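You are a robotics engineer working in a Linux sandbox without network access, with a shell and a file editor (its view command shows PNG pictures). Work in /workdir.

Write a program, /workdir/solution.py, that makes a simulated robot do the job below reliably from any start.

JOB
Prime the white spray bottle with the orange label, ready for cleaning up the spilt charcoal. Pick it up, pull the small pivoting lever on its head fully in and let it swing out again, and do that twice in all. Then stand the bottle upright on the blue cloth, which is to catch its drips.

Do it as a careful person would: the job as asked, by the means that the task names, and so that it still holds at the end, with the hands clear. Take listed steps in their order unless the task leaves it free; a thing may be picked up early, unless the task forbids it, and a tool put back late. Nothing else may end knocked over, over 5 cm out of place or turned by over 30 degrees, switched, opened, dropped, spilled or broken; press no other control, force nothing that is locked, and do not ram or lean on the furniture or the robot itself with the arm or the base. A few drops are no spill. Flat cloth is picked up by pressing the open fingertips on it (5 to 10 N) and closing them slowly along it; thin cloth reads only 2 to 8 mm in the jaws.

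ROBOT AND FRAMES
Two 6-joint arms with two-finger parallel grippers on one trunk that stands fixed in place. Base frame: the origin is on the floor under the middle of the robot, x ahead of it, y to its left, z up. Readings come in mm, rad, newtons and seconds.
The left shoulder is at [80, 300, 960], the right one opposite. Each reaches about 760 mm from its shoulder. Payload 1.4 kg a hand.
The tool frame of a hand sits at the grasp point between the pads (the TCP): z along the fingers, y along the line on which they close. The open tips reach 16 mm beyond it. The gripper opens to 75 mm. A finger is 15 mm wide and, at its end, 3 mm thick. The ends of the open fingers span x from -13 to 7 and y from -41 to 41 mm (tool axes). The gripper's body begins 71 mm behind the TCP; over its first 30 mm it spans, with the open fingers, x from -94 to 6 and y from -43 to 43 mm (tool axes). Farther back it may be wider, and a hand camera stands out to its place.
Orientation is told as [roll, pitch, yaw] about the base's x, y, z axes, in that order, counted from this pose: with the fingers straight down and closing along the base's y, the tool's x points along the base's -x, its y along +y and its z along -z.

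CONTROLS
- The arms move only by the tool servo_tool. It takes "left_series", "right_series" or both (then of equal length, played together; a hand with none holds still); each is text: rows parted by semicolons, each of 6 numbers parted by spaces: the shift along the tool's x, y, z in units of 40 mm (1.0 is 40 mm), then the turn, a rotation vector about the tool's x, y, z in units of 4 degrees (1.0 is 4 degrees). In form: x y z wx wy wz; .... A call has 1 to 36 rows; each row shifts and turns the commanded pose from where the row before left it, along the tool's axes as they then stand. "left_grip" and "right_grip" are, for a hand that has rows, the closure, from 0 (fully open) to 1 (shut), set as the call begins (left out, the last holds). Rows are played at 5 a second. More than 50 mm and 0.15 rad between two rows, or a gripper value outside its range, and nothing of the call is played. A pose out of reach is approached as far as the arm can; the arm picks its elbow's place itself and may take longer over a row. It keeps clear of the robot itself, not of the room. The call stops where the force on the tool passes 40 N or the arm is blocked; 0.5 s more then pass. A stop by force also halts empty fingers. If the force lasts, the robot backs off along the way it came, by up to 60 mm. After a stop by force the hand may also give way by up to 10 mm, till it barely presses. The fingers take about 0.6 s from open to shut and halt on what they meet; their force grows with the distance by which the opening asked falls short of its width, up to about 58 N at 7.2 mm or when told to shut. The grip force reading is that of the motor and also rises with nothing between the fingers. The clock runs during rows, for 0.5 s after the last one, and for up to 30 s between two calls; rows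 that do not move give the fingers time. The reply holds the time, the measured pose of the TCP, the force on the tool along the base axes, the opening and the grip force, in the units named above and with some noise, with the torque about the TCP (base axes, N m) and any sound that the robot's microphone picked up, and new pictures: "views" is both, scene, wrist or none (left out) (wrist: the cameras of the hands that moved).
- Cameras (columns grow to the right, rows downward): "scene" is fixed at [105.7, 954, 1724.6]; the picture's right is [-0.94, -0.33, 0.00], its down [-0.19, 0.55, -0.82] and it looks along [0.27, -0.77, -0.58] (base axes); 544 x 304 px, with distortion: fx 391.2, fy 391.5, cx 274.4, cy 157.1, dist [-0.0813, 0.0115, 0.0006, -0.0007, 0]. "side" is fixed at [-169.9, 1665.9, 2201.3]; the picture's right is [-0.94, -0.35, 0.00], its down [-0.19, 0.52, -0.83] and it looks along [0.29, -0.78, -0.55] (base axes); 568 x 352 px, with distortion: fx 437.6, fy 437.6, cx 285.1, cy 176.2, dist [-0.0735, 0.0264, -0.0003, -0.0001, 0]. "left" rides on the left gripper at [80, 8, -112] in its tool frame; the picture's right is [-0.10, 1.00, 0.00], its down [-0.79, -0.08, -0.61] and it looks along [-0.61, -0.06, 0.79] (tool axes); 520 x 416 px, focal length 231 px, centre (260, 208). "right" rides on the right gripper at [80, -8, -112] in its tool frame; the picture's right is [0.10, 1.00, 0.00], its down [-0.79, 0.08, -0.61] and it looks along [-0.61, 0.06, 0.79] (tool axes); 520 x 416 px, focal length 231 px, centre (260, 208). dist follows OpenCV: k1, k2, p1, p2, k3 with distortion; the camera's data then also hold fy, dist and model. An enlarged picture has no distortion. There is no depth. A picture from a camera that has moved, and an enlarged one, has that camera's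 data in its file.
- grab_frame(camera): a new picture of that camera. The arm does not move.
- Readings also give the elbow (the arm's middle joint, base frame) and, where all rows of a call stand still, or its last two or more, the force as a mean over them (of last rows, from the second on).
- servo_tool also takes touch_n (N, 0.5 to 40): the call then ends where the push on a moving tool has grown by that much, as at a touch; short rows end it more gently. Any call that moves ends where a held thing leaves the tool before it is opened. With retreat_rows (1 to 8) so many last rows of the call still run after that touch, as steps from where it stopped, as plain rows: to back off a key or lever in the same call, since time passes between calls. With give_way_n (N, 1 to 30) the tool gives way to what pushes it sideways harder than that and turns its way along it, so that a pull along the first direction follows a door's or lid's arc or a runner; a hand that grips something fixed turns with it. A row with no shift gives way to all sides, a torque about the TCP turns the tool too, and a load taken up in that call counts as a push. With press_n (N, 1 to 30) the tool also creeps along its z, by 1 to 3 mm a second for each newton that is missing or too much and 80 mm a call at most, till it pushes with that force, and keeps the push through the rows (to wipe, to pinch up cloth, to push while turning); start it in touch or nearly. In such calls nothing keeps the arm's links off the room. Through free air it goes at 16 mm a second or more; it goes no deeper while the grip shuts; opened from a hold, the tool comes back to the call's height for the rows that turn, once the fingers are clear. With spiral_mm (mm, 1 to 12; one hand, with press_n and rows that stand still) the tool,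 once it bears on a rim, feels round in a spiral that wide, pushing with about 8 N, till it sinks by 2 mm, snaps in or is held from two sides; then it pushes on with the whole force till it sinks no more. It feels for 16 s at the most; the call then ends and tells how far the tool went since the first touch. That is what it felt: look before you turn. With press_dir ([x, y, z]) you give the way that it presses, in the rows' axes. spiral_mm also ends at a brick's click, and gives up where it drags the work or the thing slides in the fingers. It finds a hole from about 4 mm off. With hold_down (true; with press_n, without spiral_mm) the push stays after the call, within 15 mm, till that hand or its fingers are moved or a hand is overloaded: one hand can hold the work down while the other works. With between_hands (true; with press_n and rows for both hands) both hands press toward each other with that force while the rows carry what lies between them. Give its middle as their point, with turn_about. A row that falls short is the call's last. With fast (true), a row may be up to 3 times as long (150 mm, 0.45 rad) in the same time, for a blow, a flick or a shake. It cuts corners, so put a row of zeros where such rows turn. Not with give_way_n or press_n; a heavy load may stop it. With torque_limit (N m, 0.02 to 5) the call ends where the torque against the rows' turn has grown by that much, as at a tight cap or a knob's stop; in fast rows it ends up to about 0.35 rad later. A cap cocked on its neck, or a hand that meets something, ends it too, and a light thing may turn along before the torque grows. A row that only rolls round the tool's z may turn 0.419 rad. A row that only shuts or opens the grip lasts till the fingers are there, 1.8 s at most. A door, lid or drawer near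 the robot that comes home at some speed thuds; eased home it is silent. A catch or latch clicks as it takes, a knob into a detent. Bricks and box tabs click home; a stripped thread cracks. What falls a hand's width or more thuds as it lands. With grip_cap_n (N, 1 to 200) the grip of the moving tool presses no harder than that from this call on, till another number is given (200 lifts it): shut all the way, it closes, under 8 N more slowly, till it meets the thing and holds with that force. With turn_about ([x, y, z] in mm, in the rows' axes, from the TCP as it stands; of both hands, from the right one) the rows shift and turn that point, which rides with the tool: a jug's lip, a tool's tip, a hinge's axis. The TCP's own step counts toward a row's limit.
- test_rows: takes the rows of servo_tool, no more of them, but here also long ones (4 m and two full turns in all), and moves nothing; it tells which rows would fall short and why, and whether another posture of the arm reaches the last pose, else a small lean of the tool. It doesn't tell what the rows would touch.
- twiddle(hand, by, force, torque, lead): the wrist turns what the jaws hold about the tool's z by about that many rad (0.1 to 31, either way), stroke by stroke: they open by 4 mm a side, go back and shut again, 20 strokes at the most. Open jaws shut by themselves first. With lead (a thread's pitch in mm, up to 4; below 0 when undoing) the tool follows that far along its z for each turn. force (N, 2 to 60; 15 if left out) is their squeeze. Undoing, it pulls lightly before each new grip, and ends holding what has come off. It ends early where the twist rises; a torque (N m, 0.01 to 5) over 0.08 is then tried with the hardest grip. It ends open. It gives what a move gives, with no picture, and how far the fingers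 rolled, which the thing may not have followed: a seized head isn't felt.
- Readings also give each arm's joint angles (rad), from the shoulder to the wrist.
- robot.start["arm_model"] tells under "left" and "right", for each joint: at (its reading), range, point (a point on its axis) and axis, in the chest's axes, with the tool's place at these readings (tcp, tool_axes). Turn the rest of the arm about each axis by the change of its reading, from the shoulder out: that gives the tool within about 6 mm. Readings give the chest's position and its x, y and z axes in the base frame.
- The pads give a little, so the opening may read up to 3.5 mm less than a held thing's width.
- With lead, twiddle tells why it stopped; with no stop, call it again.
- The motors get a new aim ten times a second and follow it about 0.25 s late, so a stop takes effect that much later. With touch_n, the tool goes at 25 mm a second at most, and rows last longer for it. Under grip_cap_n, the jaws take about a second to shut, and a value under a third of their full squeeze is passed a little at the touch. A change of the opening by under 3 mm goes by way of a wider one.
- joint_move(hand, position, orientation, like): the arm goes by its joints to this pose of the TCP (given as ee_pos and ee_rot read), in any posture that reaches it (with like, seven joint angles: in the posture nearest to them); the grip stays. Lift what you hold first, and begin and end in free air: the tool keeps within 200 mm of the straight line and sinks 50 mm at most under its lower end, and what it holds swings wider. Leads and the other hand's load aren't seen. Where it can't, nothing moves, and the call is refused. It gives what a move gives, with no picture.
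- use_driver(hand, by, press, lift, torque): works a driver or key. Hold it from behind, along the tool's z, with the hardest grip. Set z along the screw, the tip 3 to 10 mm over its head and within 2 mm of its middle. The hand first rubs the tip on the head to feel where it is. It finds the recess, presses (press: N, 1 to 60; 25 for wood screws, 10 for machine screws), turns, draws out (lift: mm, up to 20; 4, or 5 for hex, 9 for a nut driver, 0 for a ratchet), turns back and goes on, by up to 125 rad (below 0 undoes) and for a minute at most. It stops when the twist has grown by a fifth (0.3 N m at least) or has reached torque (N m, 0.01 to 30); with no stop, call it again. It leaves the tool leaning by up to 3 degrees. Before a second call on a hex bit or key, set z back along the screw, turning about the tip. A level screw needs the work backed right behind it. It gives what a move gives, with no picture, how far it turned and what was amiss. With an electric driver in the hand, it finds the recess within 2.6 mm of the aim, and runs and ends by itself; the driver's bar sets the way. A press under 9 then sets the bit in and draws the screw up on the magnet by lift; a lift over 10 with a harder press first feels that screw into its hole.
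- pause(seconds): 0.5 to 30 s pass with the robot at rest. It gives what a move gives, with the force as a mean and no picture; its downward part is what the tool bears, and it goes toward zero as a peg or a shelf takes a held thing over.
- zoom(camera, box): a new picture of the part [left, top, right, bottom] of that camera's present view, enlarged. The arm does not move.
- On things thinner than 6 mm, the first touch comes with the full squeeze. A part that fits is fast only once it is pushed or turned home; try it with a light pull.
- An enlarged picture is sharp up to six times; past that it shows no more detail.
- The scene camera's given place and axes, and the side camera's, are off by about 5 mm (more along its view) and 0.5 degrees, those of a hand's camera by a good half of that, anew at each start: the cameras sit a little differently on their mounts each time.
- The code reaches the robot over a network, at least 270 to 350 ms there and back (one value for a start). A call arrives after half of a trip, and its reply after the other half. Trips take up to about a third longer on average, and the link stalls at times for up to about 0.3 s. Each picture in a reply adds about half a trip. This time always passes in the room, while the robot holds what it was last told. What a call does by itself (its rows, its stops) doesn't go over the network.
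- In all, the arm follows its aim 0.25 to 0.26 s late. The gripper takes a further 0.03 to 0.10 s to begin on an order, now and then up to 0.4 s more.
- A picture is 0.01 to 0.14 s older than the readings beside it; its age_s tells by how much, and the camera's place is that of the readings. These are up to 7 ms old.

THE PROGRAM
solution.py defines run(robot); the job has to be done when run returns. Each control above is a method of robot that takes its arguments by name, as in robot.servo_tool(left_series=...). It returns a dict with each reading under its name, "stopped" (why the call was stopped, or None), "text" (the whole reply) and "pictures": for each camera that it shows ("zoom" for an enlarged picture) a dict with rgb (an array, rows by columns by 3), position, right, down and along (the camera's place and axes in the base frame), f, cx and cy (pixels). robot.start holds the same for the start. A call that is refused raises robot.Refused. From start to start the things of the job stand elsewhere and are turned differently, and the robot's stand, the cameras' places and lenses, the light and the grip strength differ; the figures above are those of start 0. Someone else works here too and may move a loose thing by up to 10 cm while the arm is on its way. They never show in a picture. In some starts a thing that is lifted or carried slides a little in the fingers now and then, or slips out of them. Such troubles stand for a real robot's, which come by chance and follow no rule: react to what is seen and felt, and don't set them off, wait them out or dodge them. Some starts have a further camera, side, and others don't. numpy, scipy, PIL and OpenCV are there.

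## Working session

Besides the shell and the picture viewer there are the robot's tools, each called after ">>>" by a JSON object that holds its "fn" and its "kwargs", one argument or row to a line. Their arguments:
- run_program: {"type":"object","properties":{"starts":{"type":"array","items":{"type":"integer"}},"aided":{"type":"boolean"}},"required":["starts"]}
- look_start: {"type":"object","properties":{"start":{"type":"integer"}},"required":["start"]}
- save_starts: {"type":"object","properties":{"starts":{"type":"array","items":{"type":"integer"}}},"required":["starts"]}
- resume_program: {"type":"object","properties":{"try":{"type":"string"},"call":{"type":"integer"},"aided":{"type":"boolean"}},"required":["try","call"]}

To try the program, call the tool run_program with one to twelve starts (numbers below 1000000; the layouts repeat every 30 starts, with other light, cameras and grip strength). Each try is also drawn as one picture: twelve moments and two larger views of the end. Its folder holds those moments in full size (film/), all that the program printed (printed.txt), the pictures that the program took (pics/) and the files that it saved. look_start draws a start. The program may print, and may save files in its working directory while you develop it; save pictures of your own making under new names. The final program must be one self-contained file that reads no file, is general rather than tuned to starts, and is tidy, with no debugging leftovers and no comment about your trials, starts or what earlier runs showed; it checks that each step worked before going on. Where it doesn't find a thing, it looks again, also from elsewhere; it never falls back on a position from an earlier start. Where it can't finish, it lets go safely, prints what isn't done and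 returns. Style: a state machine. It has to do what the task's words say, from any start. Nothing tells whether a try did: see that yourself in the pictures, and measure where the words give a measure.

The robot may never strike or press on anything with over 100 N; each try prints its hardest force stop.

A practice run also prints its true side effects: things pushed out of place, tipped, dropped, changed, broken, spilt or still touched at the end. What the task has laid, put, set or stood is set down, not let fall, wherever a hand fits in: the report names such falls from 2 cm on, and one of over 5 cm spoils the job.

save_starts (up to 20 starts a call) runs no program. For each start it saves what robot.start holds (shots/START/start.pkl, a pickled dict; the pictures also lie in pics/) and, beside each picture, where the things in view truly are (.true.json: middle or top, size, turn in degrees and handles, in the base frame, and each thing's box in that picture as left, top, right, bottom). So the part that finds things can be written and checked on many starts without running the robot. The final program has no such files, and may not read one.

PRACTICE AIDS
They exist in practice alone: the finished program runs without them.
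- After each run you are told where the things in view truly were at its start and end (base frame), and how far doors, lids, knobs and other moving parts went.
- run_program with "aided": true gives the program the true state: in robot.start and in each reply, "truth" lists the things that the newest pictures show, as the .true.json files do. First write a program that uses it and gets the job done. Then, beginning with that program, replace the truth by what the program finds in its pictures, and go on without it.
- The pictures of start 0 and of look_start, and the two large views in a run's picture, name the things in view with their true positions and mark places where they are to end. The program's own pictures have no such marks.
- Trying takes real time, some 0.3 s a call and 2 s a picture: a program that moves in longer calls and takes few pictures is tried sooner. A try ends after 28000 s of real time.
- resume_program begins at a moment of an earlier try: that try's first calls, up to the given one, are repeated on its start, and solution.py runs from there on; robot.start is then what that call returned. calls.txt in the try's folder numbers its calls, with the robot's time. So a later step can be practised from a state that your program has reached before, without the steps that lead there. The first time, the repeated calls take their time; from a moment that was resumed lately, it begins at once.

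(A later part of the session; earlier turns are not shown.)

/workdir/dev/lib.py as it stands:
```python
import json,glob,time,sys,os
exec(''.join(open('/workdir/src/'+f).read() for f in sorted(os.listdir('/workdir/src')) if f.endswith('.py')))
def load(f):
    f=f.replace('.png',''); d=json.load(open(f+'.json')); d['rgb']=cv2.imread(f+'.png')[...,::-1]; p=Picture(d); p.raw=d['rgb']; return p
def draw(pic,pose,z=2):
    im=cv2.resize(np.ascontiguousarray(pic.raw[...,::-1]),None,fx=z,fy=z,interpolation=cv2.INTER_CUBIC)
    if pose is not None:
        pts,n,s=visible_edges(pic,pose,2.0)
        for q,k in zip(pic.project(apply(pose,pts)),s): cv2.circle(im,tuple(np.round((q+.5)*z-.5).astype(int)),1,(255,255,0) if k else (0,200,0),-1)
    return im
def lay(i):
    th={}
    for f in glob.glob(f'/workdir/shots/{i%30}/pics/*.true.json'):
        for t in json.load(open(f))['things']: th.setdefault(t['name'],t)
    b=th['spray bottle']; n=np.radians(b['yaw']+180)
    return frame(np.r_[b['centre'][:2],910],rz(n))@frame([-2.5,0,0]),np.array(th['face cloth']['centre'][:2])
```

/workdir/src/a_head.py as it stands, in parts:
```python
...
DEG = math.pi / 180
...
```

>>> {"fn": "run_program", "kwargs": {
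  "starts": [62,64,67,69,73,76,79,80,82,87],
  "aided": true
}}

```text
start 62: the program ran to its end; ended at 512 s after 340 calls; force stops 0; side effects: none; picture: runs/016_start62/film.png
truly, at the start (base frame, mm): spray bottle middle [550.0, -242.0, 1045.0], turned -167.0 degrees; spray bottle trigger middle [586.0, -234.0, 1135.0], turned to -0.0 degrees (shut 0.0, open 20.0); face cloth middle [672.0, 128.0, 913.0], its own corners [[541.0, 249.0, 913.0], [549.0, 6.0, 914.0], [795.0, 13.0, 913.0], [787.0, 255.0, 914.0]], 100% lying open; pill box's Monday lid middle [522.0, 496.0, 784.0], turned to -0.0 degrees (shut 0.0, open 125.0); pill box's Tuesday lid middle [548.0, 495.0, 784.0], turned to -0.0 degrees (shut 0.0, open 125.0); pill box's Wednesday lid middle [574.0, 493.0, 784.0], turned to -0.0 degrees (shut 0.0, open 125.0); pill box's Thursday lid middle [600.0, 491.0, 784.0], turned to -0.0 degrees (shut 0.0, open 125.0); pill box middle [600.0, 492.0, 771.0], turned -4.0 degrees; pill box's Friday lid middle [626.0, 489.0, 784.0], turned to -0.0 degrees (shut 0.0, open 125.0); pill box's Saturday lid middle [652.0, 487.0, 784.0], turned to -0.0 degrees (shut 0.0, open 125.0); pill box's Sunday lid middle [678.0, 486.0, 784.0], turned to -0.0 degrees (shut 0.0, open 125.0); kitchen scale tare button middle [550.0, 631.0, 779.0], slid to -0.0 (shut 0.0, open 2.0); top sink unit drawer middle [726.0, 52.0, 779.0], slid to 0.0 (shut 0.0, open 475.0)
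truly, at the end (base frame, mm): spray bottle middle [664.0, 126.0, 1049.0], turned -169.0 degrees; spray bottle trigger middle [698.0, 133.0, 1140.0], turned to -0.0 degrees (shut 0.0, open 20.0); face cloth middle [672.0, 128.0, 913.0], its own corners [[541.0, 249.0, 913.0], [549.0, 7.0, 914.0], [795.0, 13.0, 913.0], [787.0, 255.0, 914.0]], 100% lying open
truly, parts that move: spray bottle trigger turns from 0 (shut) to 20 (open) degrees: -0 at the start, -0 to 20 on the way, -0 at the end; pill box's Monday lid turns from 0 (shut) to 125 (open) degrees: -0 at the start, -0 to -0 on the way, -0 at the end; pill box's Tuesday lid turns from 0 (shut) to 125 (open) degrees: -0 at the start, -0 to -0 on the way, -0 at the end; pill box's Wednesday lid turns from 0 (shut) to 125 (open) degrees: -0 at the start, -0 to -0 on the way, -0 at the end; pill box's Thursday lid turns from 0 (shut) to 125 (open) degrees: -0 at the start, -0 to -0 on the way, -0 at the end; pill box's Friday lid turns from 0 (shut) to 125 (open) degrees: -0 at the start, -0 to -0 on the way, -0 at the end; pill box's Saturday lid turns from 0 (shut) to 125 (open) degrees: -0 at the start, -0 to -0 on the way, -0 at the end; pill box's Sunday lid turns from 0 (shut) to 125 (open) degrees: -0 at the start, -0 to -0 on the way, -0 at the end
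PUMP: the left hand did not get to the bottle
PUMP: the left hand did not get to the bottle
PUMP: the left hand did not get to the bottle
PUMP: the left hand did not get to the bottle
PUMP: the left hand did not get to the bottle
Done: the bottle is primed and stands on the cloth.

start 64: the program ran to its end; ended at 124 s after 67 calls; force stops 0; side effects: none; picture: runs/016_start64/film.png
truly, at the start (base frame, mm): spray bottle middle [644.0, -200.0, 1045.0], turned 175.0 degrees; spray bottle trigger middle [681.0, -203.0, 1135.0], turned to -0.0 degrees (shut 0.0, open 20.0); face cloth middle [622.0, 178.0, 913.0], its own corners [[491.0, 299.0, 913.0], [499.0, 56.0, 914.0], [745.0, 63.0, 913.0], [737.0, 305.0, 914.0]], 100% lying open; pill box's Monday lid middle [472.0, 546.0, 784.0], turned to -0.0 degrees (shut 0.0, open 125.0); pill box's Tuesday lid middle [498.0, 545.0, 784.0], turned to -0.0 degrees (shut 0.0, open 125.0); pill box middle [550.0, 542.0, 771.0], turned -4.0 degrees; top sink unit drawer middle [676.0, 102.0, 779.0], slid to 0.0 (shut 0.0, open 475.0); kitchen scale tare button middle [500.0, 681.0, 779.0], slid to -0.0 (shut 0.0, open 2.0)
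truly, at the end (base frame, mm): spray bottle middle [624.0, 179.0, 1049.0], turned -180.0 degrees; spray bottle trigger middle [659.0, 180.0, 1140.0], turned to -0.0 degrees (shut 0.0, open 20.0); face cloth middle [622.0, 178.0, 913.0], its own corners [[491.0, 299.0, 913.0], [499.0, 56.0, 914.0], [745.0, 62.0, 913.0], [737.0, 305.0, 914.0]], 100% lying open
truly, parts that move: spray bottle trigger turns from 0 (shut) to 20 (open) degrees: -0 at the start, -0 to 20 on the way, -0 at the end; pill box's Monday lid turns from 0 (shut) to 125 (open) degrees: -0 at the start, -0 to -0 on the way, -0 at the end; pill box's Tuesday lid turns from 0 (shut) to 125 (open) degrees: -0 at the start, -0 to -0 on the way, -0 at the end; top sink unit drawer slides from 0 (shut) to 475 (open) mm: 0 at the start, 0 to 0 on the way, 0 at the end; kitchen scale tare button slides from 0 (shut) to 2 (open) mm: -0 at the start, -0 to -0 on the way, -0 at the end; tap spout turns from 0 (shut) to 60 (open) degrees: 0 at the start, 0 to 0 on the way, 0 at the end
Done: the bottle is primed and stands on the cloth.

start 67: the program ran to its end; ended at 84 s after 49 calls; force stops 0; side effects: none; picture: runs/016_start67/film.png
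truly, at the start (base frame, mm): spray bottle middle [613.0, -88.0, 1045.0], turned -144.0 degrees; spray bottle trigger middle [643.0, -66.0, 1135.0], turned to -0.0 degrees (shut 0.0, open 20.0); face cloth middle [572.0, 128.0, 913.0], its own corners [[441.0, 249.0, 913.0], [449.0, 6.0, 914.0], [695.0, 13.0, 913.0], [687.0, 255.0, 914.0]], 100% lying open; pill box's Monday lid middle [422.0, 496.0, 784.0], turned to -0.0 degrees (shut 0.0, open 125.0); pill box's Tuesday lid middle [448.0, 495.0, 784.0], turned to -0.0 degrees (shut 0.0, open 125.0); pill box's Wednesday lid middle [474.0, 493.0, 784.0], turned to -0.0 degrees (shut 0.0, open 125.0); pill box's Thursday lid middle [500.0, 491.0, 784.0], turned to -0.0 degrees (shut 0.0, open 125.0); pill box middle [500.0, 492.0, 771.0], turned -4.0 degrees; pill box's Friday lid middle [526.0, 489.0, 784.0], turned to -0.0 degrees (shut 0.0, open 125.0); pill box's Saturday lid middle [552.0, 487.0, 784.0], turned to -0.0 degrees (shut 0.0, open 125.0); pill box's Sunday lid middle [578.0, 486.0, 784.0], turned to -0.0 degrees (shut 0.0, open 125.0); kitchen scale tare button middle [450.0, 631.0, 779.0], slid to -0.0 (shut 0.0, open 2.0); top sink unit drawer middle [626.0, 52.0, 779.0], slid to 0.0 (shut 0.0, open 475.0)
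truly, at the end (base frame, mm): spray bottle middle [571.0, 114.0, 1049.0], turned -131.0 degrees; spray bottle trigger middle [594.0, 140.0, 1140.0], turned to -0.0 degrees (shut 0.0, open 20.0); face cloth middle [572.0, 129.0, 913.0], its own corners [[441.0, 249.0, 913.0], [450.0, 7.0, 914.0], [695.0, 13.0, 913.0], [687.0, 255.0, 914.0]], 100% lying open; pill box's Monday lid middle [422.0, 496.0, 784.0], turned to -0.0 degrees (shut 0.0, open 125.0); pill box's Tuesday lid middle [448.0, 495.0, 784.0], turned to -0.0 degrees (shut 0.0, open 125.0); pill box's Wednesday lid middle [474.0, 493.0, 784.0], turned to -0.0 degrees (shut 0.0, open 125.0)
truly, parts that move: spray bottle trigger turns from 0 (shut) to 20 (open) degrees: -0 at the start, -0 to 20 on the way, -0 at the end; pill box's Monday lid turns from 0 (shut) to 125 (open) degrees: -0 at the start, -0 to -0 on the way, -0 at the end; pill box's Tuesday lid turns from 0 (shut) to 125 (open) degrees: -0 at the start, -0 to -0 on the way, -0 at the end; pill box's Wednesday lid turns from 0 (shut) to 125 (open) degrees: -0 at the start, -0 to -0 on the way, -0 at the end; pill box's Thursday lid turns from 0 (shut) to 125 (open) degrees: -0 at the start, -0 to -0 on the way, -0 at the end; pill box's Friday lid turns from 0 (shut) to 125 (open) degrees: -0 at the start, -0 to -0 on the way, -0 at the end; pill box's Saturday lid turns from 0 (shut) to 125 (open) degrees: -0 at the start, -0 to -0 on the way, -0 at the end; pill box's Sunday lid turns from 0 (shut) to 125 (open) degrees: -0 at the start, -0 to -0 on the way, -0 at the end
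Done: the bottle is primed and stands on the cloth.

start 69: the program ran to its end; ended at 78 s after 45 calls; force stops 0; side effects: none; picture: runs/016_start69/film.png
truly, at the start (base frame, mm): spray bottle middle [613.0, -77.0, 1045.0], turned -123.0 degrees; spray bottle trigger middle [633.0, -46.0, 1135.0], turned to -0.0 degrees (shut 0.0, open 20.0); face cloth middle [522.0, 128.0, 913.0], its own corners [[391.0, 249.0, 913.0], [399.0, 6.0, 914.0], [645.0, 13.0, 913.0], [637.0, 255.0, 914.0]], 100% lying open; pill box's Monday lid middle [372.0, 496.0, 784.0], turned to -0.0 degrees (shut 0.0, open 125.0); pill box's Tuesday lid middle [398.0, 495.0, 784.0], turned to -0.0 degrees (shut 0.0, open 125.0); pill box's Wednesday lid middle [424.0, 493.0, 784.0], turned to -0.0 degrees (shut 0.0, open 125.0); pill box's Thursday lid middle [450.0, 491.0, 784.0], turned to -0.0 degrees (shut 0.0, open 125.0); pill box's Friday lid middle [476.0, 489.0, 784.0], turned to -0.0 degrees (shut 0.0, open 125.0); pill box middle [450.0, 492.0, 771.0], turned -4.0 degrees; pill box's Saturday lid middle [502.0, 487.0, 784.0], turned to -0.0 degrees (shut 0.0, open 125.0); pill box's Sunday lid middle [528.0, 486.0, 784.0], turned to -0.0 degrees (shut 0.0, open 125.0); kitchen scale tare button middle [400.0, 631.0, 779.0], slid to -0.0 (shut 0.0, open 2.0); top sink unit drawer middle [576.0, 52.0, 779.0], slid to 0.0 (shut 0.0, open 475.0)
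truly, at the end (base frame, mm): spray bottle middle [523.0, 135.0, 1049.0], turned -120.0 degrees; spray bottle trigger middle [540.0, 164.0, 1140.0], turned to -0.0 degrees (shut 0.0, open 20.0); face cloth middle [522.0, 128.0, 913.0], its own corners [[391.0, 249.0, 913.0], [399.0, 6.0, 914.0], [645.0, 13.0, 913.0], [637.0, 255.0, 914.0]], 100% lying open
truly, parts that move: spray bottle trigger turns from 0 (shut) to 20 (open) degrees: -0 at the start, -0 to 20 on the way, -0 at the end; pill box's Monday lid turns from 0 (shut) to 125 (open) degrees: -0 at the start, -0 to -0 on the way, -0 at the end; pill box's Tuesday lid turns from 0 (shut) to 125 (open) degrees: -0 at the start, -0 to -0 on the way, -0 at the end; pill box's Wednesday lid turns from 0 (shut) to 125 (open) degrees: -0 at the start, -0 to -0 on the way, -0 at the end; pill box's Thursday lid turns from 0 (shut) to 125 (open) degrees: -0 at the start, -0 to -0 on the way, -0 at the end; pill box's Friday lid turns from 0 (shut) to 125 (open) degrees: -0 at the start, -0 to -0 on the way, -0 at the end; pill box's Saturday lid turns from 0 (shut) to 125 (open) degrees: -0 at the start, -0 to -0 on the way, -0 at the end; pill box's Sunday lid turns from 0 (shut) to 125 (open) degrees: -0 at the start, -0 to -0 on the way, -0 at the end
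Done: the bottle is primed and stands on the cloth.

start 73: the program ran to its end; ended at 84 s after 45 calls; force stops 0; side effects: none; picture: runs/016_start73/film.png
truly, at the start (base frame, mm): spray bottle middle [471.0, -215.0, 1045.0], turned -49.0 degrees; spray bottle trigger middle [447.0, -188.0, 1135.0], turned to -0.0 degrees (shut 0.0, open 20.0); face cloth middle [572.0, 78.0, 913.0], its own corners [[441.0, 199.0, 913.0], [449.0, -44.0, 914.0], [695.0, -37.0, 913.0], [687.0, 205.0, 914.0]], 100% lying open; pill box's Monday lid middle [422.0, 446.0, 784.0], turned to -0.0 degrees (shut 0.0, open 125.0); pill box's Tuesday lid middle [448.0, 445.0, 784.0], turned to -0.0 degrees (shut 0.0, open 125.0); pill box's Wednesday lid middle [474.0, 443.0, 784.0], turned to -0.0 degrees (shut 0.0, open 125.0); pill box's Thursday lid middle [500.0, 441.0, 784.0], turned to -0.0 degrees (shut 0.0, open 125.0); pill box middle [500.0, 442.0, 771.0], turned -4.0 degrees; pill box's Friday lid middle [526.0, 439.0, 784.0], turned to -0.0 degrees (shut 0.0, open 125.0); pill box's Saturday lid middle [552.0, 437.0, 784.0], turned to -0.0 degrees (shut 0.0, open 125.0); pill box's Sunday lid middle [578.0, 436.0, 784.0], turned to -0.0 degrees (shut 0.0, open 125.0); kitchen scale tare button middle [450.0, 581.0, 779.0], slid to -0.0 (shut 0.0, open 2.0); kitchen scale middle [540.0, 630.0, 769.0], turned -94.0 degrees; top sink unit drawer middle [626.0, 2.0, 779.0], slid to 0.0 (shut 0.0, open 475.0)
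truly, at the end (base frame, mm): spray bottle middle [570.0, 69.0, 1048.0], turned -59.0 degrees; spray bottle trigger middle [551.0, 100.0, 1139.0], turned to -0.0 degrees (shut 0.0, open 20.0); face cloth middle [572.0, 78.0, 913.0], its own corners [[441.0, 199.0, 913.0], [449.0, -44.0, 914.0], [695.0, -37.0, 913.0], [687.0, 205.0, 914.0]], 100% lying open; pill box's Monday lid middle [422.0, 446.0, 784.0], turned to -0.0 degrees (shut 0.0, open 125.0); pill box's Tuesday lid middle [448.0, 445.0, 784.0], turned to -0.0 degrees (shut 0.0, open 125.0); pill box's Wednesday lid middle [474.0, 443.0, 784.0], turned to -0.0 degrees (shut 0.0, open 125.0); pill box's Thursday lid middle [500.0, 441.0, 784.0], turned to -0.0 degrees (shut 0.0, open 125.0); pill box's Friday lid middle [526.0, 439.0, 784.0], turned to -0.0 degrees (shut 0.0, open 125.0); pill box middle [500.0, 442.0, 771.0], turned -4.0 degrees
truly, parts that move: spray bottle trigger turns from 0 (shut) to 20 (open) degrees: -0 at the start, -0 to 20 on the way, -0 at the end; pill box's Monday lid turns from 0 (shut) to 125 (open) degrees: -0 at the start, -0 to -0 on the way, -0 at the end; pill box's Tuesday lid turns from 0 (shut) to 125 (open) degrees: -0 at the start, -0 to -0 on the way, -0 at the end; pill box's Wednesday lid turns from 0 (shut) to 125 (open) degrees: -0 at the start, -0 to -0 on the way, -0 at the end; pill box's Thursday lid turns from 0 (shut) to 125 (open) degrees: -0 at the start, -0 to -0 on the way, -0 at the end; pill box's Friday lid turns from 0 (shut) to 125 (open) degrees: -0 at the start, -0 to -0 on the way, -0 at the end; pill box's Saturday lid turns from 0 (shut) to 125 (open) degrees: -0 at the start, -0 to -0 on the way, -0 at the end; pill box's Sunday lid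 turns from 0 (shut) to 125 (open) degrees: -0 at the start, -0 to -0 on the way, -0 at the end
Done: the bottle is primed and stands on the cloth.

start 76: the program ran to its end; ended at 76 s after 45 calls; force stops 0; side effects: none; picture: runs/016_start76/film.png
truly, at the start (base frame, mm): spray bottle middle [558.0, -78.0, 1045.0], turned -34.0 degrees; spray bottle trigger middle [528.0, -57.0, 1135.0], turned to -0.0 degrees (shut 0.0, open 20.0); face cloth middle [572.0, 128.0, 913.0], its own corners [[441.0, 249.0, 913.0], [449.0, 6.0, 914.0], [695.0, 13.0, 913.0], [687.0, 255.0, 914.0]], 100% lying open; pill box's Monday lid middle [422.0, 496.0, 784.0], turned to -0.0 degrees (shut 0.0, open 125.0); pill box's Tuesday lid middle [448.0, 495.0, 784.0], turned to -0.0 degrees (shut 0.0, open 125.0); pill box's Wednesday lid middle [474.0, 493.0, 784.0], turned to -0.0 degrees (shut 0.0, open 125.0); pill box's Thursday lid middle [500.0, 491.0, 784.0], turned to -0.0 degrees (shut 0.0, open 125.0); pill box middle [500.0, 492.0, 771.0], turned -4.0 degrees; pill box's Friday lid middle [526.0, 489.0, 784.0], turned to -0.0 degrees (shut 0.0, open 125.0); pill box's Saturday lid middle [552.0, 487.0, 784.0], turned to -0.0 degrees (shut 0.0, open 125.0); pill box's Sunday lid middle [578.0, 486.0, 784.0], turned to -0.0 degrees (shut 0.0, open 125.0); top sink unit drawer middle [626.0, 52.0, 779.0], slid to 0.0 (shut 0.0, open 475.0)
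truly, at the end (base frame, mm): spray bottle middle [570.0, 129.0, 1048.0], turned -50.0 degrees; spray bottle trigger middle [546.0, 157.0, 1139.0], turned to -0.0 degrees (shut 0.0, open 20.0); face cloth middle [572.0, 128.0, 913.0], its own corners [[441.0, 249.0, 913.0], [449.0, 6.0, 914.0], [695.0, 12.0, 913.0], [687.0, 255.0, 914.0]], 100% lying open
truly, parts that move: spray bottle trigger turns from 0 (shut) to 20 (open) degrees: -0 at the start, -0 to 20 on the way, -0 at the end; pill box's Monday lid turns from 0 (shut) to 125 (open) degrees: -0 at the start, -0 to -0 on the way, -0 at the end; pill box's Tuesday lid turns from 0 (shut) to 125 (open) degrees: -0 at the start, -0 to -0 on the way, -0 at the end; pill box's Wednesday lid turns from 0 (shut) to 125 (open) degrees: -0 at the start, -0 to -0 on the way, -0 at the end; pill box's Thursday lid turns from 0 (shut) to 125 (open) degrees: -0 at the start, -0 to -0 on the way, -0 at the end; pill box's Friday lid turns from 0 (shut) to 125 (open) degrees: -0 at the start, -0 to -0 on the way, -0 at the end; pill box's Saturday lid turns from 0 (shut) to 125 (open) degrees: -0 at the start, -0 to -0 on the way, -0 at the end; pill box's Sunday lid turns from 0 (shut) to 125 (open) degrees: -0 at the start, -0 to -0 on the way, -0 at the end
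Done: the bottle is primed and stands on the cloth.

start 79: the program ran to its end; ended at 123 s after 67 calls; force stops 0; side effects: none; picture: runs/016_start79/film.png
truly, at the start (base frame, mm): spray bottle middle [580.0, -153.0, 1045.0], turned -32.0 degrees; spray bottle trigger middle [549.0, -134.0, 1135.0], turned to -0.0 degrees (shut 0.0, open 20.0); face cloth middle [572.0, 178.0, 913.0], its own corners [[441.0, 299.0, 913.0], [449.0, 56.0, 914.0], [695.0, 63.0, 913.0], [687.0, 305.0, 914.0]], 100% lying open; pill box's Monday lid middle [422.0, 546.0, 784.0], turned to -0.0 degrees (shut 0.0, open 125.0); pill box's Tuesday lid middle [448.0, 545.0, 784.0], turned to -0.0 degrees (shut 0.0, open 125.0); pill box's Wednesday lid middle [474.0, 543.0, 784.0], turned to -0.0 degrees (shut 0.0, open 125.0); pill box's Thursday lid middle [500.0, 541.0, 784.0], turned to -0.0 degrees (shut 0.0, open 125.0); pill box middle [500.0, 542.0, 771.0], turned -4.0 degrees; pill box's Friday lid middle [526.0, 539.0, 784.0], turned to -0.0 degrees (shut 0.0, open 125.0); pill box's Saturday lid middle [552.0, 537.0, 784.0], turned to -0.0 degrees (shut 0.0, open 125.0); pill box's Sunday lid middle [578.0, 536.0, 784.0], turned to -0.0 degrees (shut 0.0, open 125.0); top sink unit drawer middle [626.0, 102.0, 779.0], slid to 0.0 (shut 0.0, open 475.0)
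truly, at the end (base frame, mm): spray bottle middle [565.0, 174.0, 1048.0], turned -2.0 degrees; spray bottle trigger middle [528.0, 175.0, 1138.0], turned to -0.0 degrees (shut 0.0, open 20.0); face cloth middle [572.0, 178.0, 913.0], its own corners [[441.0, 299.0, 913.0], [449.0, 56.0, 914.0], [695.0, 62.0, 913.0], [687.0, 305.0, 914.0]], 100% lying open
truly, parts that move: spray bottle trigger turns from 0 (shut) to 20 (open) degrees: -0 at the start, -0 to 20 on the way, -0 at the end; pill box's Monday lid turns from 0 (shut) to 125 (open) degrees: -0 at the start, -0 to -0 on the way, -0 at the end; pill box's Tuesday lid turns from 0 (shut) to 125 (open) degrees: -0 at the start, -0 to -0 on the way, -0 at the end; pill box's Wednesday lid turns from 0 (shut) to 125 (open) degrees: -0 at the start, -0 to -0 on the way, -0 at the end; pill box's Thursday lid turns from 0 (shut) to 125 (open) degrees: -0 at the start, -0 to -0 on the way, -0 at the end; pill box's Friday lid turns from 0 (shut) to 125 (open) degrees: -0 at the start, -0 to -0 on the way, -0 at the end; pill box's Saturday lid turns from 0 (shut) to 125 (open) degrees: -0 at the start, -0 to -0 on the way, -0 at the end; pill box's Sunday lid turns from 0 (shut) to 125 (open) degrees: -0 at the start, -0 to -0 on the way, -0 at the end
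Done: the bottle is primed and stands on the cloth.

start 80: the program ran to its end; ended at 210 s after 119 calls; force stops 0; side effects: none; picture: runs/016_start80/film.png
truly, at the start (base frame, mm): spray bottle middle [502.0, -191.0, 1045.0], turned -1.0 degrees; spray bottle trigger middle [466.0, -190.0, 1135.0], turned to -0.0 degrees (shut 0.0, open 20.0); face cloth middle [622.0, 178.0, 913.0], its own corners [[491.0, 299.0, 913.0], [499.0, 56.0, 914.0], [745.0, 63.0, 913.0], [737.0, 305.0, 914.0]], 100% lying open; pill box's Monday lid middle [472.0, 546.0, 784.0], turned to -0.0 degrees (shut 0.0, open 125.0); pill box's Tuesday lid middle [498.0, 545.0, 784.0], turned to -0.0 degrees (shut 0.0, open 125.0); pill box's Wednesday lid middle [524.0, 543.0, 784.0], turned to -0.0 degrees (shut 0.0, open 125.0); pill box's Thursday lid middle [550.0, 541.0, 784.0], turned to -0.0 degrees (shut 0.0, open 125.0); pill box middle [550.0, 542.0, 771.0], turned -4.0 degrees; pill box's Friday lid middle [576.0, 539.0, 784.0], turned to -0.0 degrees (shut 0.0, open 125.0); pill box's Saturday lid middle [602.0, 537.0, 784.0], turned to -0.0 degrees (shut 0.0, open 125.0); pill box's Sunday lid middle [628.0, 536.0, 784.0], turned to -0.0 degrees (shut 0.0, open 125.0); top sink unit drawer middle [676.0, 102.0, 779.0], slid to 0.0 (shut 0.0, open 475.0); kitchen scale tare button middle [500.0, 681.0, 779.0], slid to -0.0 (shut 0.0, open 2.0)
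truly, at the end (base frame, mm): spray bottle middle [614.0, 173.0, 1048.0], turned -2.0 degrees; spray bottle trigger middle [578.0, 174.0, 1139.0], turned to -0.0 degrees (shut 0.0, open 20.0); face cloth middle [622.0, 178.0, 913.0], its own corners [[491.0, 299.0, 913.0], [499.0, 56.0, 914.0], [745.0, 62.0, 913.0], [737.0, 305.0, 914.0]], 100% lying open
truly, parts that move: spray bottle trigger turns from 0 (shut) to 20 (open) degrees: -0 at the start, -0 to 20 on the way, -0 at the end; pill box's Monday lid turns from 0 (shut) to 125 (open) degrees: -0 at the start, -0 to -0 on the way, -0 at the end; pill box's Tuesday lid turns from 0 (shut) to 125 (open) degrees: -0 at the start, -0 to -0 on the way, -0 at the end; pill box's Wednesday lid turns from 0 (shut) to 125 (open) degrees: -0 at the start, -0 to -0 on the way, -0 at the end; pill box's Thursday lid turns from 0 (shut) to 125 (open) degrees: -0 at the start, -0 to -0 on the way, -0 at the end; pill box's Friday lid turns from 0 (shut) to 125 (open) degrees: -0 at the start, -0 to -0 on the way, -0 at the end; pill box's Saturday lid turns from 0 (shut) to 125 (open) degrees: -0 at the start, -0 to -0 on the way, -0 at the end; pill box's Sunday lid turns from 0 (shut) to 125 (open) degrees: -0 at the start, -0 to -0 on the way, -0 at the end
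PUMP: the fingers closed to 42 mm, which is not the lever pulled in
LIFT: stopped in row 15 (right hand): the held thing left the tool; the commanded pose is now the measured one
Done: the bottle is primed and stands on the cloth.

start 82: the program ran to its end; ended at 81 s after 48 calls; force stops 0; side effects: none; picture: runs/016_start82/film.png
truly, at the start (base frame, mm): spray bottle middle [458.0, -144.0, 1045.0], turned -95.0 degrees; spray bottle trigger middle [461.0, -107.0, 1135.0], turned to -0.0 degrees (shut 0.0, open 20.0); face cloth middle [572.0, 178.0, 913.0], its own corners [[441.0, 299.0, 913.0], [449.0, 56.0, 914.0], [695.0, 63.0, 913.0], [687.0, 305.0, 914.0]], 100% lying open; pill box's Monday lid middle [422.0, 546.0, 784.0], turned to -0.0 degrees (shut 0.0, open 125.0); pill box's Tuesday lid middle [448.0, 545.0, 784.0], turned to -0.0 degrees (shut 0.0, open 125.0); pill box's Wednesday lid middle [474.0, 543.0, 784.0], turned to -0.0 degrees (shut 0.0, open 125.0); pill box's Thursday lid middle [500.0, 541.0, 784.0], turned to -0.0 degrees (shut 0.0, open 125.0); pill box middle [500.0, 542.0, 771.0], turned -4.0 degrees; pill box's Friday lid middle [526.0, 539.0, 784.0], turned to -0.0 degrees (shut 0.0, open 125.0); pill box's Saturday lid middle [552.0, 537.0, 784.0], turned to -0.0 degrees (shut 0.0, open 125.0); pill box's Sunday lid middle [578.0, 536.0, 784.0], turned to -0.0 degrees (shut 0.0, open 125.0); top sink unit drawer middle [626.0, 102.0, 779.0], slid to 0.0 (shut 0.0, open 475.0); kitchen scale tare button middle [450.0, 681.0, 779.0], slid to -0.0 (shut 0.0, open 2.0)
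truly, at the end (base frame, mm): spray bottle middle [558.0, 173.0, 1048.0], turned -59.0 degrees; spray bottle trigger middle [541.0, 206.0, 1139.0], turned to -0.0 degrees (shut 0.0, open 20.0); face cloth middle [572.0, 178.0, 913.0], its own corners [[441.0, 299.0, 913.0], [449.0, 56.0, 914.0], [695.0, 62.0, 913.0], [687.0, 305.0, 914.0]], 100% lying open
truly, parts that move: spray bottle trigger turns from 0 (shut) to 20 (open) degrees: -0 at the start, -0 to 20 on the way, -0 at the end; pill box's Monday lid turns from 0 (shut) to 125 (open) degrees: -0 at the start, -0 to -0 on the way, -0 at the end; pill box's Tuesday lid turns from 0 (shut) to 125 (open) degrees: -0 at the start, -0 to -0 on the way, -0 at the end; pill box's Wednesday lid turns from 0 (shut) to 125 (open) degrees: -0 at the start, -0 to -0 on the way, -0 at the end; pill box's Thursday lid turns from 0 (shut) to 125 (open) degrees: -0 at the start, -0 to -0 on the way, -0 at the end; pill box's Friday lid turns from 0 (shut) to 125 (open) degrees: -0 at the start, -0 to -0 on the way, -0 at the end; pill box's Saturday lid turns from 0 (shut) to 125 (open) degrees: -0 at the start, -0 to -0 on the way, -0 at the end; pill box's Sunday lid turns from 0 (shut) to 125 (open) degrees: -0 at the start, -0 to -0 on the way, -0 at the end
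Done: the bottle is primed and stands on the cloth.

start 87: the program ran to its end; ended at 80 s after 47 calls; force stops 0; side effects: none; picture: runs/016_start87/film.png
truly, at the start (base frame, mm): spray bottle middle [509.0, -214.0, 1045.0], turned 85.0 degrees; spray bottle trigger middle [506.0, -251.0, 1135.0], turned to -0.0 degrees (shut 0.0, open 20.0); face cloth middle [572.0, 78.0, 913.0], its own corners [[441.0, 199.0, 913.0], [449.0, -44.0, 914.0], [695.0, -37.0, 913.0], [687.0, 205.0, 914.0]], 100% lying open; pill box's Monday lid middle [422.0, 446.0, 784.0], turned to -0.0 degrees (shut 0.0, open 125.0); pill box's Tuesday lid middle [448.0, 445.0, 784.0], turned to -0.0 degrees (shut 0.0, open 125.0); pill box middle [500.0, 442.0, 771.0], turned -4.0 degrees; pill box's Saturday lid middle [552.0, 437.0, 784.0], turned to -0.0 degrees (shut 0.0, open 125.0); pill box's Sunday lid middle [578.0, 436.0, 784.0], turned to -0.0 degrees (shut 0.0, open 125.0); kitchen scale tare button middle [450.0, 581.0, 779.0], slid to -0.0 (shut 0.0, open 2.0); kitchen scale middle [540.0, 630.0, 769.0], turned -94.0 degrees; top sink unit drawer middle [626.0, 2.0, 779.0], slid to 0.0 (shut 0.0, open 475.0)
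truly, at the end (base frame, mm): spray bottle middle [570.0, 80.0, 1048.0], turned 60.0 degrees; spray bottle trigger middle [552.0, 50.0, 1140.0], turned to -0.0 degrees (shut 0.0, open 20.0); face cloth middle [572.0, 79.0, 913.0], its own corners [[441.0, 199.0, 913.0], [449.0, -43.0, 914.0], [695.0, -37.0, 913.0], [687.0, 205.0, 914.0]], 100% lying open; pill box's Monday lid middle [422.0, 446.0, 784.0], turned to -0.0 degrees (shut 0.0, open 125.0); pill box's Tuesday lid middle [448.0, 445.0, 784.0], turned to -0.0 degrees (shut 0.0, open 125.0); pill box's Wednesday lid middle [474.0, 443.0, 784.0], turned to -0.0 degrees (shut 0.0, open 125.0); pill box's Thursday lid middle [500.0, 441.0, 784.0], turned to -0.0 degrees (shut 0.0, open 125.0); pill box's Friday lid middle [526.0, 439.0, 784.0], turned to -0.0 degrees (shut 0.0, open 125.0); pill box middle [500.0, 442.0, 771.0], turned -4.0 degrees; pill box's Saturday lid middle [552.0, 437.0, 784.0], turned to -0.0 degrees (shut 0.0, open 125.0)
truly, parts that move: spray bottle trigger turns from 0 (shut) to 20 (open) degrees: -0 at the start, -0 to 20 on the way, -0 at the end; pill box's Monday lid turns from 0 (shut) to 125 (open) degrees: -0 at the start, -0 to -0 on the way, -0 at the end; pill box's Tuesday lid turns from 0 (shut) to 125 (open) degrees: -0 at the start, -0 to -0 on the way, -0 at the end; pill box's Saturday lid turns from 0 (shut) to 125 (open) degrees: -0 at the start, -0 to -0 on the way, -0 at the end; pill box's Sunday lid turns from 0 (shut) to 125 (open) degrees: -0 at the start, -0 to -0 on the way, -0 at the end; kitchen scale tare button slides from 0 (shut) to 2 (open) mm: -0 at the start, -0 to -0 on the way, -0 at the end; top sink unit drawer slides from 0 (shut) to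 475 (open) mm: 0 at the start, 0 to 0 on the way, 0 at the end; pill box's Wednesday lid turns from 0 (shut) to 125 (open) degrees: -0 at the start, -0 to -0 on the way, -0 at the end
Done: the bottle is primed and stands on the cloth.
```

```bash
cd /workdir; python3 dev/summ2.py 016
```

```text
016_start62 re su pi li pu <the left hand did not get to the bottle> REC MOVED[-53, 66, -14] MOVED[3, 3, -54] su pi li pu <the left hand did not get to the bottle> REC MOVED[-51, 62, -11] MOVED[4, 5, -56] su pi li pu <the left hand did not get to the bottle> REC MOVED[-47, 57, -9] MOVED[5, 3, -57] su pi li pu <the left hand did not get to the bottle> REC MOVED[-49, 59, -9] MOVED[7, 2, -57] su pi li pu <the left hand did not get to the bottle> REC MOVED[-49, 60, -8] MOVED[5, 1, -47] su pi li pu de su pi li de su pa
     sup [0.37 0.41] turn 8 lead 14.1 F 23 trig ['20.0@56', '20.0@56'] grips 24.1(6 1 251) 23.8(5 -0 251) 23.8(6 -0 249) 23.9(5 -1 249) 23.9(6 0 250) 23.8(7 -0 251) 52.6(16 4 203) 52.4(16 4 203) 24.0(5 -0 248)
016_start64 re su pi li pu de su pi li de su pa
     sup [0.72 0.74] turn 8 lead 13.3 F 17 trig ['20.0@62', '20.0@63'] grips 23.4(5 -1 249) 47.5(17 3 204) 46.2(17 3 204) 23.8(5 0 250)
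016_start67 re su pi li pu de su pa
     sup [0.55 0.62] turn 8 lead 13.3 F 19 trig ['20.0@60', '20.0@60'] grips 24.0(5 1 251) 51.4(15 2 204) 51.1(15 2 204)
016_start69 re su pi li pu de su pa
     sup [0.59 0.61] turn 6 lead 14.3 F 15 trig ['20.0@48', '20.0@50'] grips 23.9(5 0 249) 50.9(16 2 205) 50.6(16 2 205)
016_start73 re su pi li pu de su pa
     sup [0.54 0.54] turn 7 lead 15.1 F 20 trig ['20.0@49', '20.0@49'] grips 23.9(3 1 252) 52.8(16 4 203) 53.2(16 4 203)
016_start76 re su pi li pu de su pa
     sup [0.54 0.56] turn 5 lead 15.3 F 15 trig ['20.0@44', '20.0@44'] grips 23.6(3 0 250) 51.3(15 2 206) 50.8(15 2 206)
016_start79 re su pi li pu de su pi li de su pa
     sup [0.58 0.62] turn 9 lead 14.9 F 24 trig ['20.0@59', '20.0@59'] grips 23.8(1 -2 254) 53.1(17 -3 205) 52.7(17 -3 205) 23.9(2 -0 251)
016_start80 re su pi li pu <the fingers closed to 42 mm, which is not the lever pulled i> REC MOVED[8, 4, -56] su pi li <row 15 (right hand): slip> REC su pi li pu de su pi li de su pa
     sup [0.48 0.49] turn 5 lead 14.0 F 18 trig ['20.0@56', '20.0@59', '20.0@60'] grips 24.2(1 -0 251) 41.8(16 -2 204) 23.8(2 -1 249) 24.0(2 -1 249) 47.6(15 -2 204) 42.4(15 -2 204) 24.0(2 -1 252)
016_start82 re su pi li pu de su pa
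     sup [0.5  0.51] turn 8 lead 10.6 F 14 trig ['20.0@56', '20.0@56'] grips 24.0(1 0 249) 53.2(17 3 205) 53.1(17 3 205)
016_start87 re su pi MOVED[14, 5, 0] li pu de su pa
     sup [0.64 0.66] turn 5 lead 13.2 F 15 trig ['20.0@52', '20.0@52'] grips 23.9(6 8 249) 49.9(17 -3 205) 49.6(17 -3 205)
```

```bash
cd /workdir; sed -n '/^LIFT/,/^SURVEY/p' runs/016_start62/log.txt | head -62 | cut -c1-150; echo; sed -n '/^PUMP/,/^REC/p' runs/016_start80/log.txt | head -30 | cut -c1-150
```

```text
LIFT bottle [557 -247 903 yaw 14 tilt -1.0 0.4] cloth 671 134
  #19 36s r 34 rows  [604 -69 1215 yaw 59 dip 5.1 roll 0.0] open 75.1 24.1 F -10 -3 -14 52.1  
    TRUE [598.0, -71.0, 1101.0] -122.0 -0.0
     err -2 -3 -1 0.9 lead 70 13.1 model 12.5 margin 0.30
  #20 sight 0.50 moved 0 -0 2 / 0.5
     tcp in bottle [5 0 249 yaw 0 dip 5.8 roll 0.4] bottle [605 -72 966 yaw 59 tilt -0.7 -0.4]
PUMP bottle [605 -72 966 yaw 59 tilt -0.7 -0.4] cloth 671 134
  #21 41s l 13 rows  [505 3 1152 yaw -31 dip -23.0 roll 0.6] open 75.1 24.1 F -2 3 2 0.2  
  #22 sight 0.56 moved 7 -9 17 / 2.8
     tcp in bottle [18 136 176 yaw -90 dip -20.1 roll 0.8] bottle [618 -89 983 yaw 58 tilt -2.4 1.7]
  #23 43s l 2 rows  [517 -7 1171 yaw -32 dip -25.7 roll 0.1] open 75.1 24.1 F -4 3 -1 0.1  
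  #24 sight 0.52 moved -5 6 -6 / 1.4
     tcp in bottle [13 111 198 yaw -90 dip -24.0 roll -0.4] bottle [611 -78 977 yaw 58 tilt -1.7 0.4]
  #25 45s l 4 rows  [558 -30 1170 yaw -32 dip -25.1 roll 0.3] open 75.1 24.1 F -7 3 -2 0.1  
  #26 sight 0.50 moved -1 3 -1 / 0.6
     tcp in bottle [14 62 196 yaw -91 dip -23.7 roll -0.1] bottle [609 -75 976 yaw 59 tilt -1.4 0.4]
  #27 47s l 1 rows  [556 -26 1156 yaw -32 dip -22.9 roll 0.7] open 75.1 24.1 F 4 -3 -1 0.0  
  #28 sight 0.53 moved -3 2 -4 / 0.8
     tcp in bottle [16 61 185 yaw -90 dip -22.1 roll -0.0] bottle [604 -70 972 yaw 59 tilt -1.1 -0.3]
  #29 49s l 2 rows  [550 -21 1177 yaw -31 dip -24.8 roll 0.6] open 75.1 24.1 F 3 -1 -2 0.1  
  #30 sight 0.48 moved 2 -1 2 / 0.9
     tcp in bottle [17 72 204 yaw -89 dip -23.3 roll -0.1] bottle [609 -73 975 yaw 58 tilt -1.7 0.1]
  #31 52s l 4 rows  [581 -41 1168 yaw -32 dip -24.7 roll 0.8] open 75.1 24.1 F -5 4 -2 0.1  
  #32 sight 0.47 moved -3 3 -6 / 1.4
     tcp in bottle [15 30 199 yaw -91 dip -24.4 roll -0.1] bottle [602 -67 969 yaw 59 tilt -0.7 -0.6]
  #33 53s l 1 rows  [580 -36 1152 yaw -31 dip -21.8 roll 1.1] open 75.1 24.1 F 6 -4 0 0.1  
  #34 sight 0.50 moved 0 -1 2 / 0.5
     tcp in bottle [18 35 181 yaw -90 dip -21.3 roll -0.3] bottle [604 -67 971 yaw 59 tilt -1.1 -0.9]
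  #35 55s l 2 rows  [576 -38 1165 yaw -32 dip -23.0 roll 1.4] open 75.1 24.1 F 4 -3 -2 0.1  
  #36 sight 0.51 moved 0 -3 3 / 0.6
     tcp in bottle [18 39 191 yaw -90 dip -22.2 roll 0.6] bottle [604 -73 974 yaw 59 tilt -1.1 -0.3]
  #37 57s l 1 rows  [573 -41 1182 yaw -32 dip -25.1 roll 0.7] open 75.1 24.1 F -1 1 -2 0.1  
  #38 sight 0.48 moved 1 1 -0 / 0.4
     tcp in bottle [12 40 209 yaw -90 dip -23.9 roll 0.1] bottle [605 -73 974 yaw 59 tilt -1.3 0.1]
  #39 60s l 4 rows  [601 -62 1187 yaw -33 dip -26.8 roll 0.5] open 75.1 24.1 F -12 8 -2 0.0  
    TRUE [619.0, -96.0, 1100.0] -126.0 -0.0
    TRUE [619.0, -96.0, 1099.0] -126.0 -0.0
  #40 sight 0.43 moved 21 -19 -4 / 2.1
     tcp in bottle [12 22 217 yaw -91 dip -24.7 roll -0.0] bottle [621 -86 971 yaw 58 tilt -2.1 0.7]
  #41 62s l 2 rows  [612 -73 1188 yaw -34 dip -28.5 roll 0.6] open 75.1 24.1 F -12 8 0 0.1  
    TRUE [632.0, -109.0, 1103.0] -129.0 -0.0
  #42 sight 0.45 moved 19 -19 1 / 2.4
     tcp in bottle [13 22 217 yaw -91 dip -25.0 roll -0.2] bottle [637 -100 973 yaw 58 tilt -3.3 1.3]
  #43 64s l 2 rows  [622 -84 1193 yaw -35 dip -30.7 roll 1.1] open 75.1 24.1 F -16 10 -3 0.1  
    TRUE [644.0, -122.0, 1109.0] -131.0 -0.0
  #44 sight 0.46 moved 17 -19 6 / 2.8
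     tcp in bottle [14 23 219 yaw -92 dip -25.6 roll -0.2] bottle [652 -114 977 yaw 58 tilt -4.9 1.8]
  #45 66s l 2 rows  [629 -99 1196 yaw -35 dip -32.4 roll 1.6] open 75.1 24.1 F -9 7 -2 0.1  
    TRUE [655.0, -139.0, 1113.0] -134.0 -0.0
  #46 sight 0.44 moved 15 -24 5 / 2.6
     tcp in bottle [12 23 219 yaw -93 dip -25.8 roll 0.4] bottle [666 -131 980 yaw 58 tilt -6.1 2.7]
  SETBACK the left hand did not get to the bottle
RECOVER bottle [666 -131 980 yaw 58 tilt -6.1 2.7] cloth 671 134
  #47 68s l 4 rows 0.0 [630 -98 1196 yaw -35 dip -32.4 roll 1.6] open 75.0 24.1 F -15 11 -3 0.1  
    TRUE [656.0, -139.0, 1113.0] -134.0 -0.0
  #48 71s l 9 rows  [538 -28 1178 yaw -35 dip -32.3 roll 2.9] open 75.1 24.1 F 5 -4 -0 0.0  
    TRUE [603.0, -73.0, 1099.0] -122.0 -0.0
  #49 75s r 18 rows  [609 -68 1157 yaw 60 dip 4.1 roll -1.1] open 75.1 24.1 F 7 2 4 52.2  
    TRUE [606.0, -70.0, 1045.0] -121.0 -0.0
     err 3 -1 6 1.0 lead 6 1.0 model 0.0 margin 0.67
  #50 76s r 2 rows  [610 -70 1157 yaw 59 dip 4.1 roll -1.1] open 75.1 24.1 F -5 -2 -2 52.1  
     err 1 -2 -0 0.4 lead 2 0.4 model 0.0 margin 0.67

PUMP bottle [551 -45 972 yaw -121 tilt -0.1 0.2] cloth 613 176
  #19 38s l 13 rows  [437 6 1178 yaw -31 dip -23.2 roll -0.3] open 75.1 24.2 F 0 1 1 0.2  
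  #20 sight 0.71 moved 2 14 -17 / 4.8
     tcp in bottle [21 -119 217 yaw 87 dip -26.3 roll -0.1] bottle [542 -25 956 yaw -117 tilt 2.7 -1.4]
  #21 40s l 4 rows  [484 -13 1162 yaw -27 dip -19.7 roll -0.2] open 75.1 24.2 F -6 4 0 0.0  
  #22 sight 0.72 moved 0 -0 2 / 0.2
     tcp in bottle [16 -69 202 yaw 90 dip -22.7 roll -0.4] bottle [543 -25 957 yaw -117 tilt 2.6 -1.5]
  #23 42s l 3 rows  [511 -27 1162 yaw -27 dip -19.6 roll 0.3] open 75.1 24.2 F -6 2 0 0.0  
    TRUE [542.0, -41.0, 1101.0] 60.0 -0.0
  #24 sight 0.67 moved -0 -2 2 / 1.2
     tcp in bottle [14 -39 202 yaw 91 dip -21.6 roll 0.3] bottle [546 -29 959 yaw -118 tilt 1.8 -1.0]
  #25 44s l 3 rows  [542 -46 1160 yaw -28 dip -20.5 roll 0.1] open 75.1 24.2 F -5 3 -0 0.0  
  #26 sight 0.59 moved -1 -1 1 / 0.7
     tcp in bottle [15 -2 201 yaw 90 dip -22.8 roll 0.4] bottle [544 -30 959 yaw -118 tilt 2.1 -0.8]
  #27 46s l 1 rows  [542 -47 1161 yaw -28 dip -20.2 roll -0.2] open 75.1 24.2 F -0 -0 1 0.1  
  #28 sight 0.59 moved -4 -2 -2 / 0.5
     tcp in bottle [14 -1 203 yaw 90 dip -22.6 roll 0.1] bottle [541 -32 958 yaw -118 tilt 2.3 -0.8]
  #29 48s l 1 rows  [540 -48 1163 yaw -27 dip -20.7 roll -0.4] open 75.1 24.2 F 4 -3 1 0.0  
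  #30 sight 0.58 moved -0 -1 2 / 0.2
     tcp in bottle [16 -2 204 yaw 90 dip -23.1 roll 0.1] bottle [541 -33 959 yaw -118 tilt 2.3 -0.7]
  #31 50s l 4 rows 1.0 [541 -46 1157 yaw -27 dip -19.7 roll 1.8] open 41.8 24.1 F 4 -2 0 52.4  
    TRUE [538.0, -47.0, 1101.0] 59.0 20.0
  #32 52s l 4 rows 0.0 [538 -50 1158 yaw -28 dip -20.0 roll 0.4] open 74.9 24.1 F 3 -2 -1 0.1  
    TRUE [538.0, -46.0, 1101.0] 59.0 -0.0
  SETBACK the fingers closed to 42 mm, which is not the lever pulled in
RECOVER bottle [541 -33 959 yaw -118 tilt 2.3 -0.7] cloth 613 176
PUMP bottle [559 -50 976 yaw -119 tilt -2.0 0.6] cloth 613 178
  #73 127s l 13 rows  [435 -0 1181 yaw -30 dip -25.3 roll 0.1] open 74.9 24.0 F 1 1 2 0.0  
    TRUE [546.0, -45.0, 1105.0] 60.0 -0.0
  #74 sight 0.75 moved 4 14 -17 / 4.8
```

```bash
cd /workdir; cat > /tmp/a.py <<'E'
exec(open('/workdir/dev/lib.py').read())
import pickle
np.set_printoptions(precision=2,suppress=True,linewidth=200)
D=pickle.load(open('runs/%s/friction.pkl'%sys.argv[1],'rb'))
for x in D[int(sys.argv[2]):int(sys.argv[3])]:
    q0,q1,a0,a1=[x[k]/DEG for k in (2,3,4,5)]
    print(x[0][0],x[6],'q',np.round(q1),'daim',a1-a0,'moved',q1-q0,'lead',a1-q1)
E
python3 /tmp/a.py 016_start62 4 26
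```

```text
r 5 q [ -1. -27. 122.   2.  76.  -1.] daim [  4.69  26.5   -8.19 -22.46  -9.03   0.32] moved [  4.31  26.11  -7.3  -22.45  -9.26   0.17] lead [ 0.2   0.35 -0.51 -0.64 -0.2   0.36]
r 4 q [  2. -16. 118.  -6.  80.  -1.] daim [ 3.15 11.56 -4.18 -8.72  4.37 -0.74] moved [ 3.22 11.48 -4.05 -8.44  4.02 -0.31] lead [ 0.13  0.42 -0.64 -0.92  0.14 -0.08]
r 3 q [  3.  -9. 112.  -9.  82.  -1.] daim [ 1.12  6.84 -4.97 -2.44  1.51  0.07] moved [ 1.24  6.96 -5.19 -2.75  1.75  0.02] lead [ 0.01  0.31 -0.43 -0.61 -0.09 -0.03]
r 3 q [  3.  -1. 107. -11.  80.  -1.] daim [-0.06  7.8  -6.11 -1.6  -1.64  0.65] moved [-0.09  7.69 -5.64 -1.88 -1.59  0.45] lead [ 0.03  0.41 -0.9  -0.32 -0.14  0.18]
r 1 q [  3.  -1. 106. -10.  79.  -1.] daim [-0.44 -0.09 -0.88  1.96 -0.63 -0.89] moved [-0.24  0.01 -0.79  0.9  -0.79 -0.47] lead [-0.17  0.31 -0.99  0.74  0.02 -0.25]
r 34 q [11. 34. 45. 18. 42. -6.] daim [  8.44  33.06 -64.13  20.81 -38.17  -4.43] moved [  8.18  35.08 -60.89  28.47 -37.18  -4.21] lead [ 0.11 -1.73 -4.24 -6.82 -1.24 -0.36]
l 13 q [ 35.  12. 120. -65.  94.  -2.] daim [ 40.28  63.73 -11.39 -85.81   8.69  -1.24] moved [ 38.48  66.81 -13.33 -86.57   6.72  -1.27] lead [-0.16 -1.58 -1.99  3.15 -0.23 -0.03]
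l 2 q [ 35.  15. 114. -65.  93.  -2.] daim [-0.19  3.3  -5.48  0.18 -0.61  1.23] moved [-0.13  2.84 -5.58 -0.01 -0.61  0.63] lead [-0.23 -1.12 -1.89  3.33 -0.23  0.57]
l 4 q [ 34.  24. 101. -60.  92.  -1.] daim [ -0.85   9.02 -12.89   5.1   -1.07   0.08] moved [ -0.76   9.04 -12.93   4.55  -1.01   0.36] lead [-0.33 -1.14 -1.85  3.88 -0.28  0.3 ]
l 1 q [ 34.  23. 104. -60.  92.  -2.] daim [-0.06 -2.26  2.94  0.23  1.05 -0.85] moved [-0.02 -0.73  2.27  0.64  0.39 -0.61] lead [-0.36 -2.68 -1.18  3.47  0.37  0.05]
l 2 q [ 34.  21. 104. -60.  92.  -2.] daim [-0.07 -1.79 -0.29  0.22 -0.78 -0.02] moved [-0.06 -2.19  0.05  0.25  0.02  0.01] lead [-0.37 -2.27 -1.53  3.45 -0.43  0.03]
l 4 q [ 34.  29.  94. -58.  92.  -2.] daim [ -0.35   9.47 -10.28   2.22  -0.86   0.45] moved [-0.23  8.19 -9.98  1.92 -0.66  0.13] lead [-0.49 -1.   -1.83  3.74 -0.64  0.35]
l 1 q [ 34.  28.  97. -56.  92.  -2.] daim [ 0.05 -2.73  3.78  0.62  1.49 -0.89] moved [-0.15 -1.11  2.75  1.23  0.4  -0.34] lead [-0.29 -2.62 -0.79  3.13  0.45 -0.2 ]
l 2 q [ 34.  27.  96. -56.  92.  -2.] daim [ 0.7  -0.88 -1.66  0.15 -0.1  -0.39] moved [ 0.36 -0.88 -0.68  0.31  0.19 -0.47] lead [ 0.05 -2.63 -1.77  2.97  0.17 -0.11]
l 1 q [ 34.  27.  94. -56.  93.  -2.] daim [ 0.35  0.37 -1.94  0.27  0.25  0.86] moved [ 0.45 -0.26 -1.78 -0.01  0.29  0.5 ] lead [-0.06 -2.   -1.94  3.25  0.13  0.24]
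l 4 q [ 34.  35.  82. -54.  91.  -1.] daim [ -0.81  10.28 -11.81   3.64  -0.81   0.37] moved [ -0.34   8.1  -12.06   2.27  -1.7    0.93] lead [-0.53  0.19 -1.68  4.62  1.01 -0.33]
l 2 q [ 34.  39.  76. -54.  90.  -1.] daim [-0.31  4.54 -5.8   0.44  0.5  -0.21] moved [ 0.05  4.3  -5.67 -0.34 -0.54  0.22] lead [-0.89  0.42 -1.8   5.4   2.06 -0.76]
l 2 q [ 34.  44.  70. -54.  89.  -1.] daim [-0.04  4.63 -6.91  0.78 -0.25 -0.52] moved [ 0.06  4.52 -6.75  0.06 -0.95 -0.06] lead [-0.99  0.53 -1.97  6.12  2.75 -1.22]
l 2 q [ 35.  49.  62. -53.  90.  -2.] daim [ 1.45  4.82 -7.82  1.42  0.36 -0.93] moved [ 0.87  4.9  -7.84  1.25  0.31 -0.88] lead [-0.41  0.45 -1.94  6.29  2.8  -1.28]
l 9 q [ 35.  24. 106. -73.  90.  -3.] daim [ -0.14 -27.97  46.19 -23.52  -3.25   0.08] moved [ -0.35 -24.63  44.65 -19.9   -0.04  -1.5 ] lead [-0.11 -2.89 -0.38  2.65 -0.33  0.24]
r 18 q [11. 30. 67. -0. 42. -6.] daim [ -0.    -2.73  26.65 -11.43   0.63   0.02] moved [  0.03  -5.05  22.53 -18.76  -0.44   0.59] lead [ 0.18 -0.25  0.91  0.4  -0.1  -0.18]
r 2 q [11. 30. 67. -0. 42. -6.] daim [-0.18  0.25 -0.91 -0.4   0.1   0.18] moved [-0.17 -0.02  0.06 -0.03  0.17  0.08] lead [ 0.17  0.02 -0.06  0.03 -0.17 -0.08]
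```

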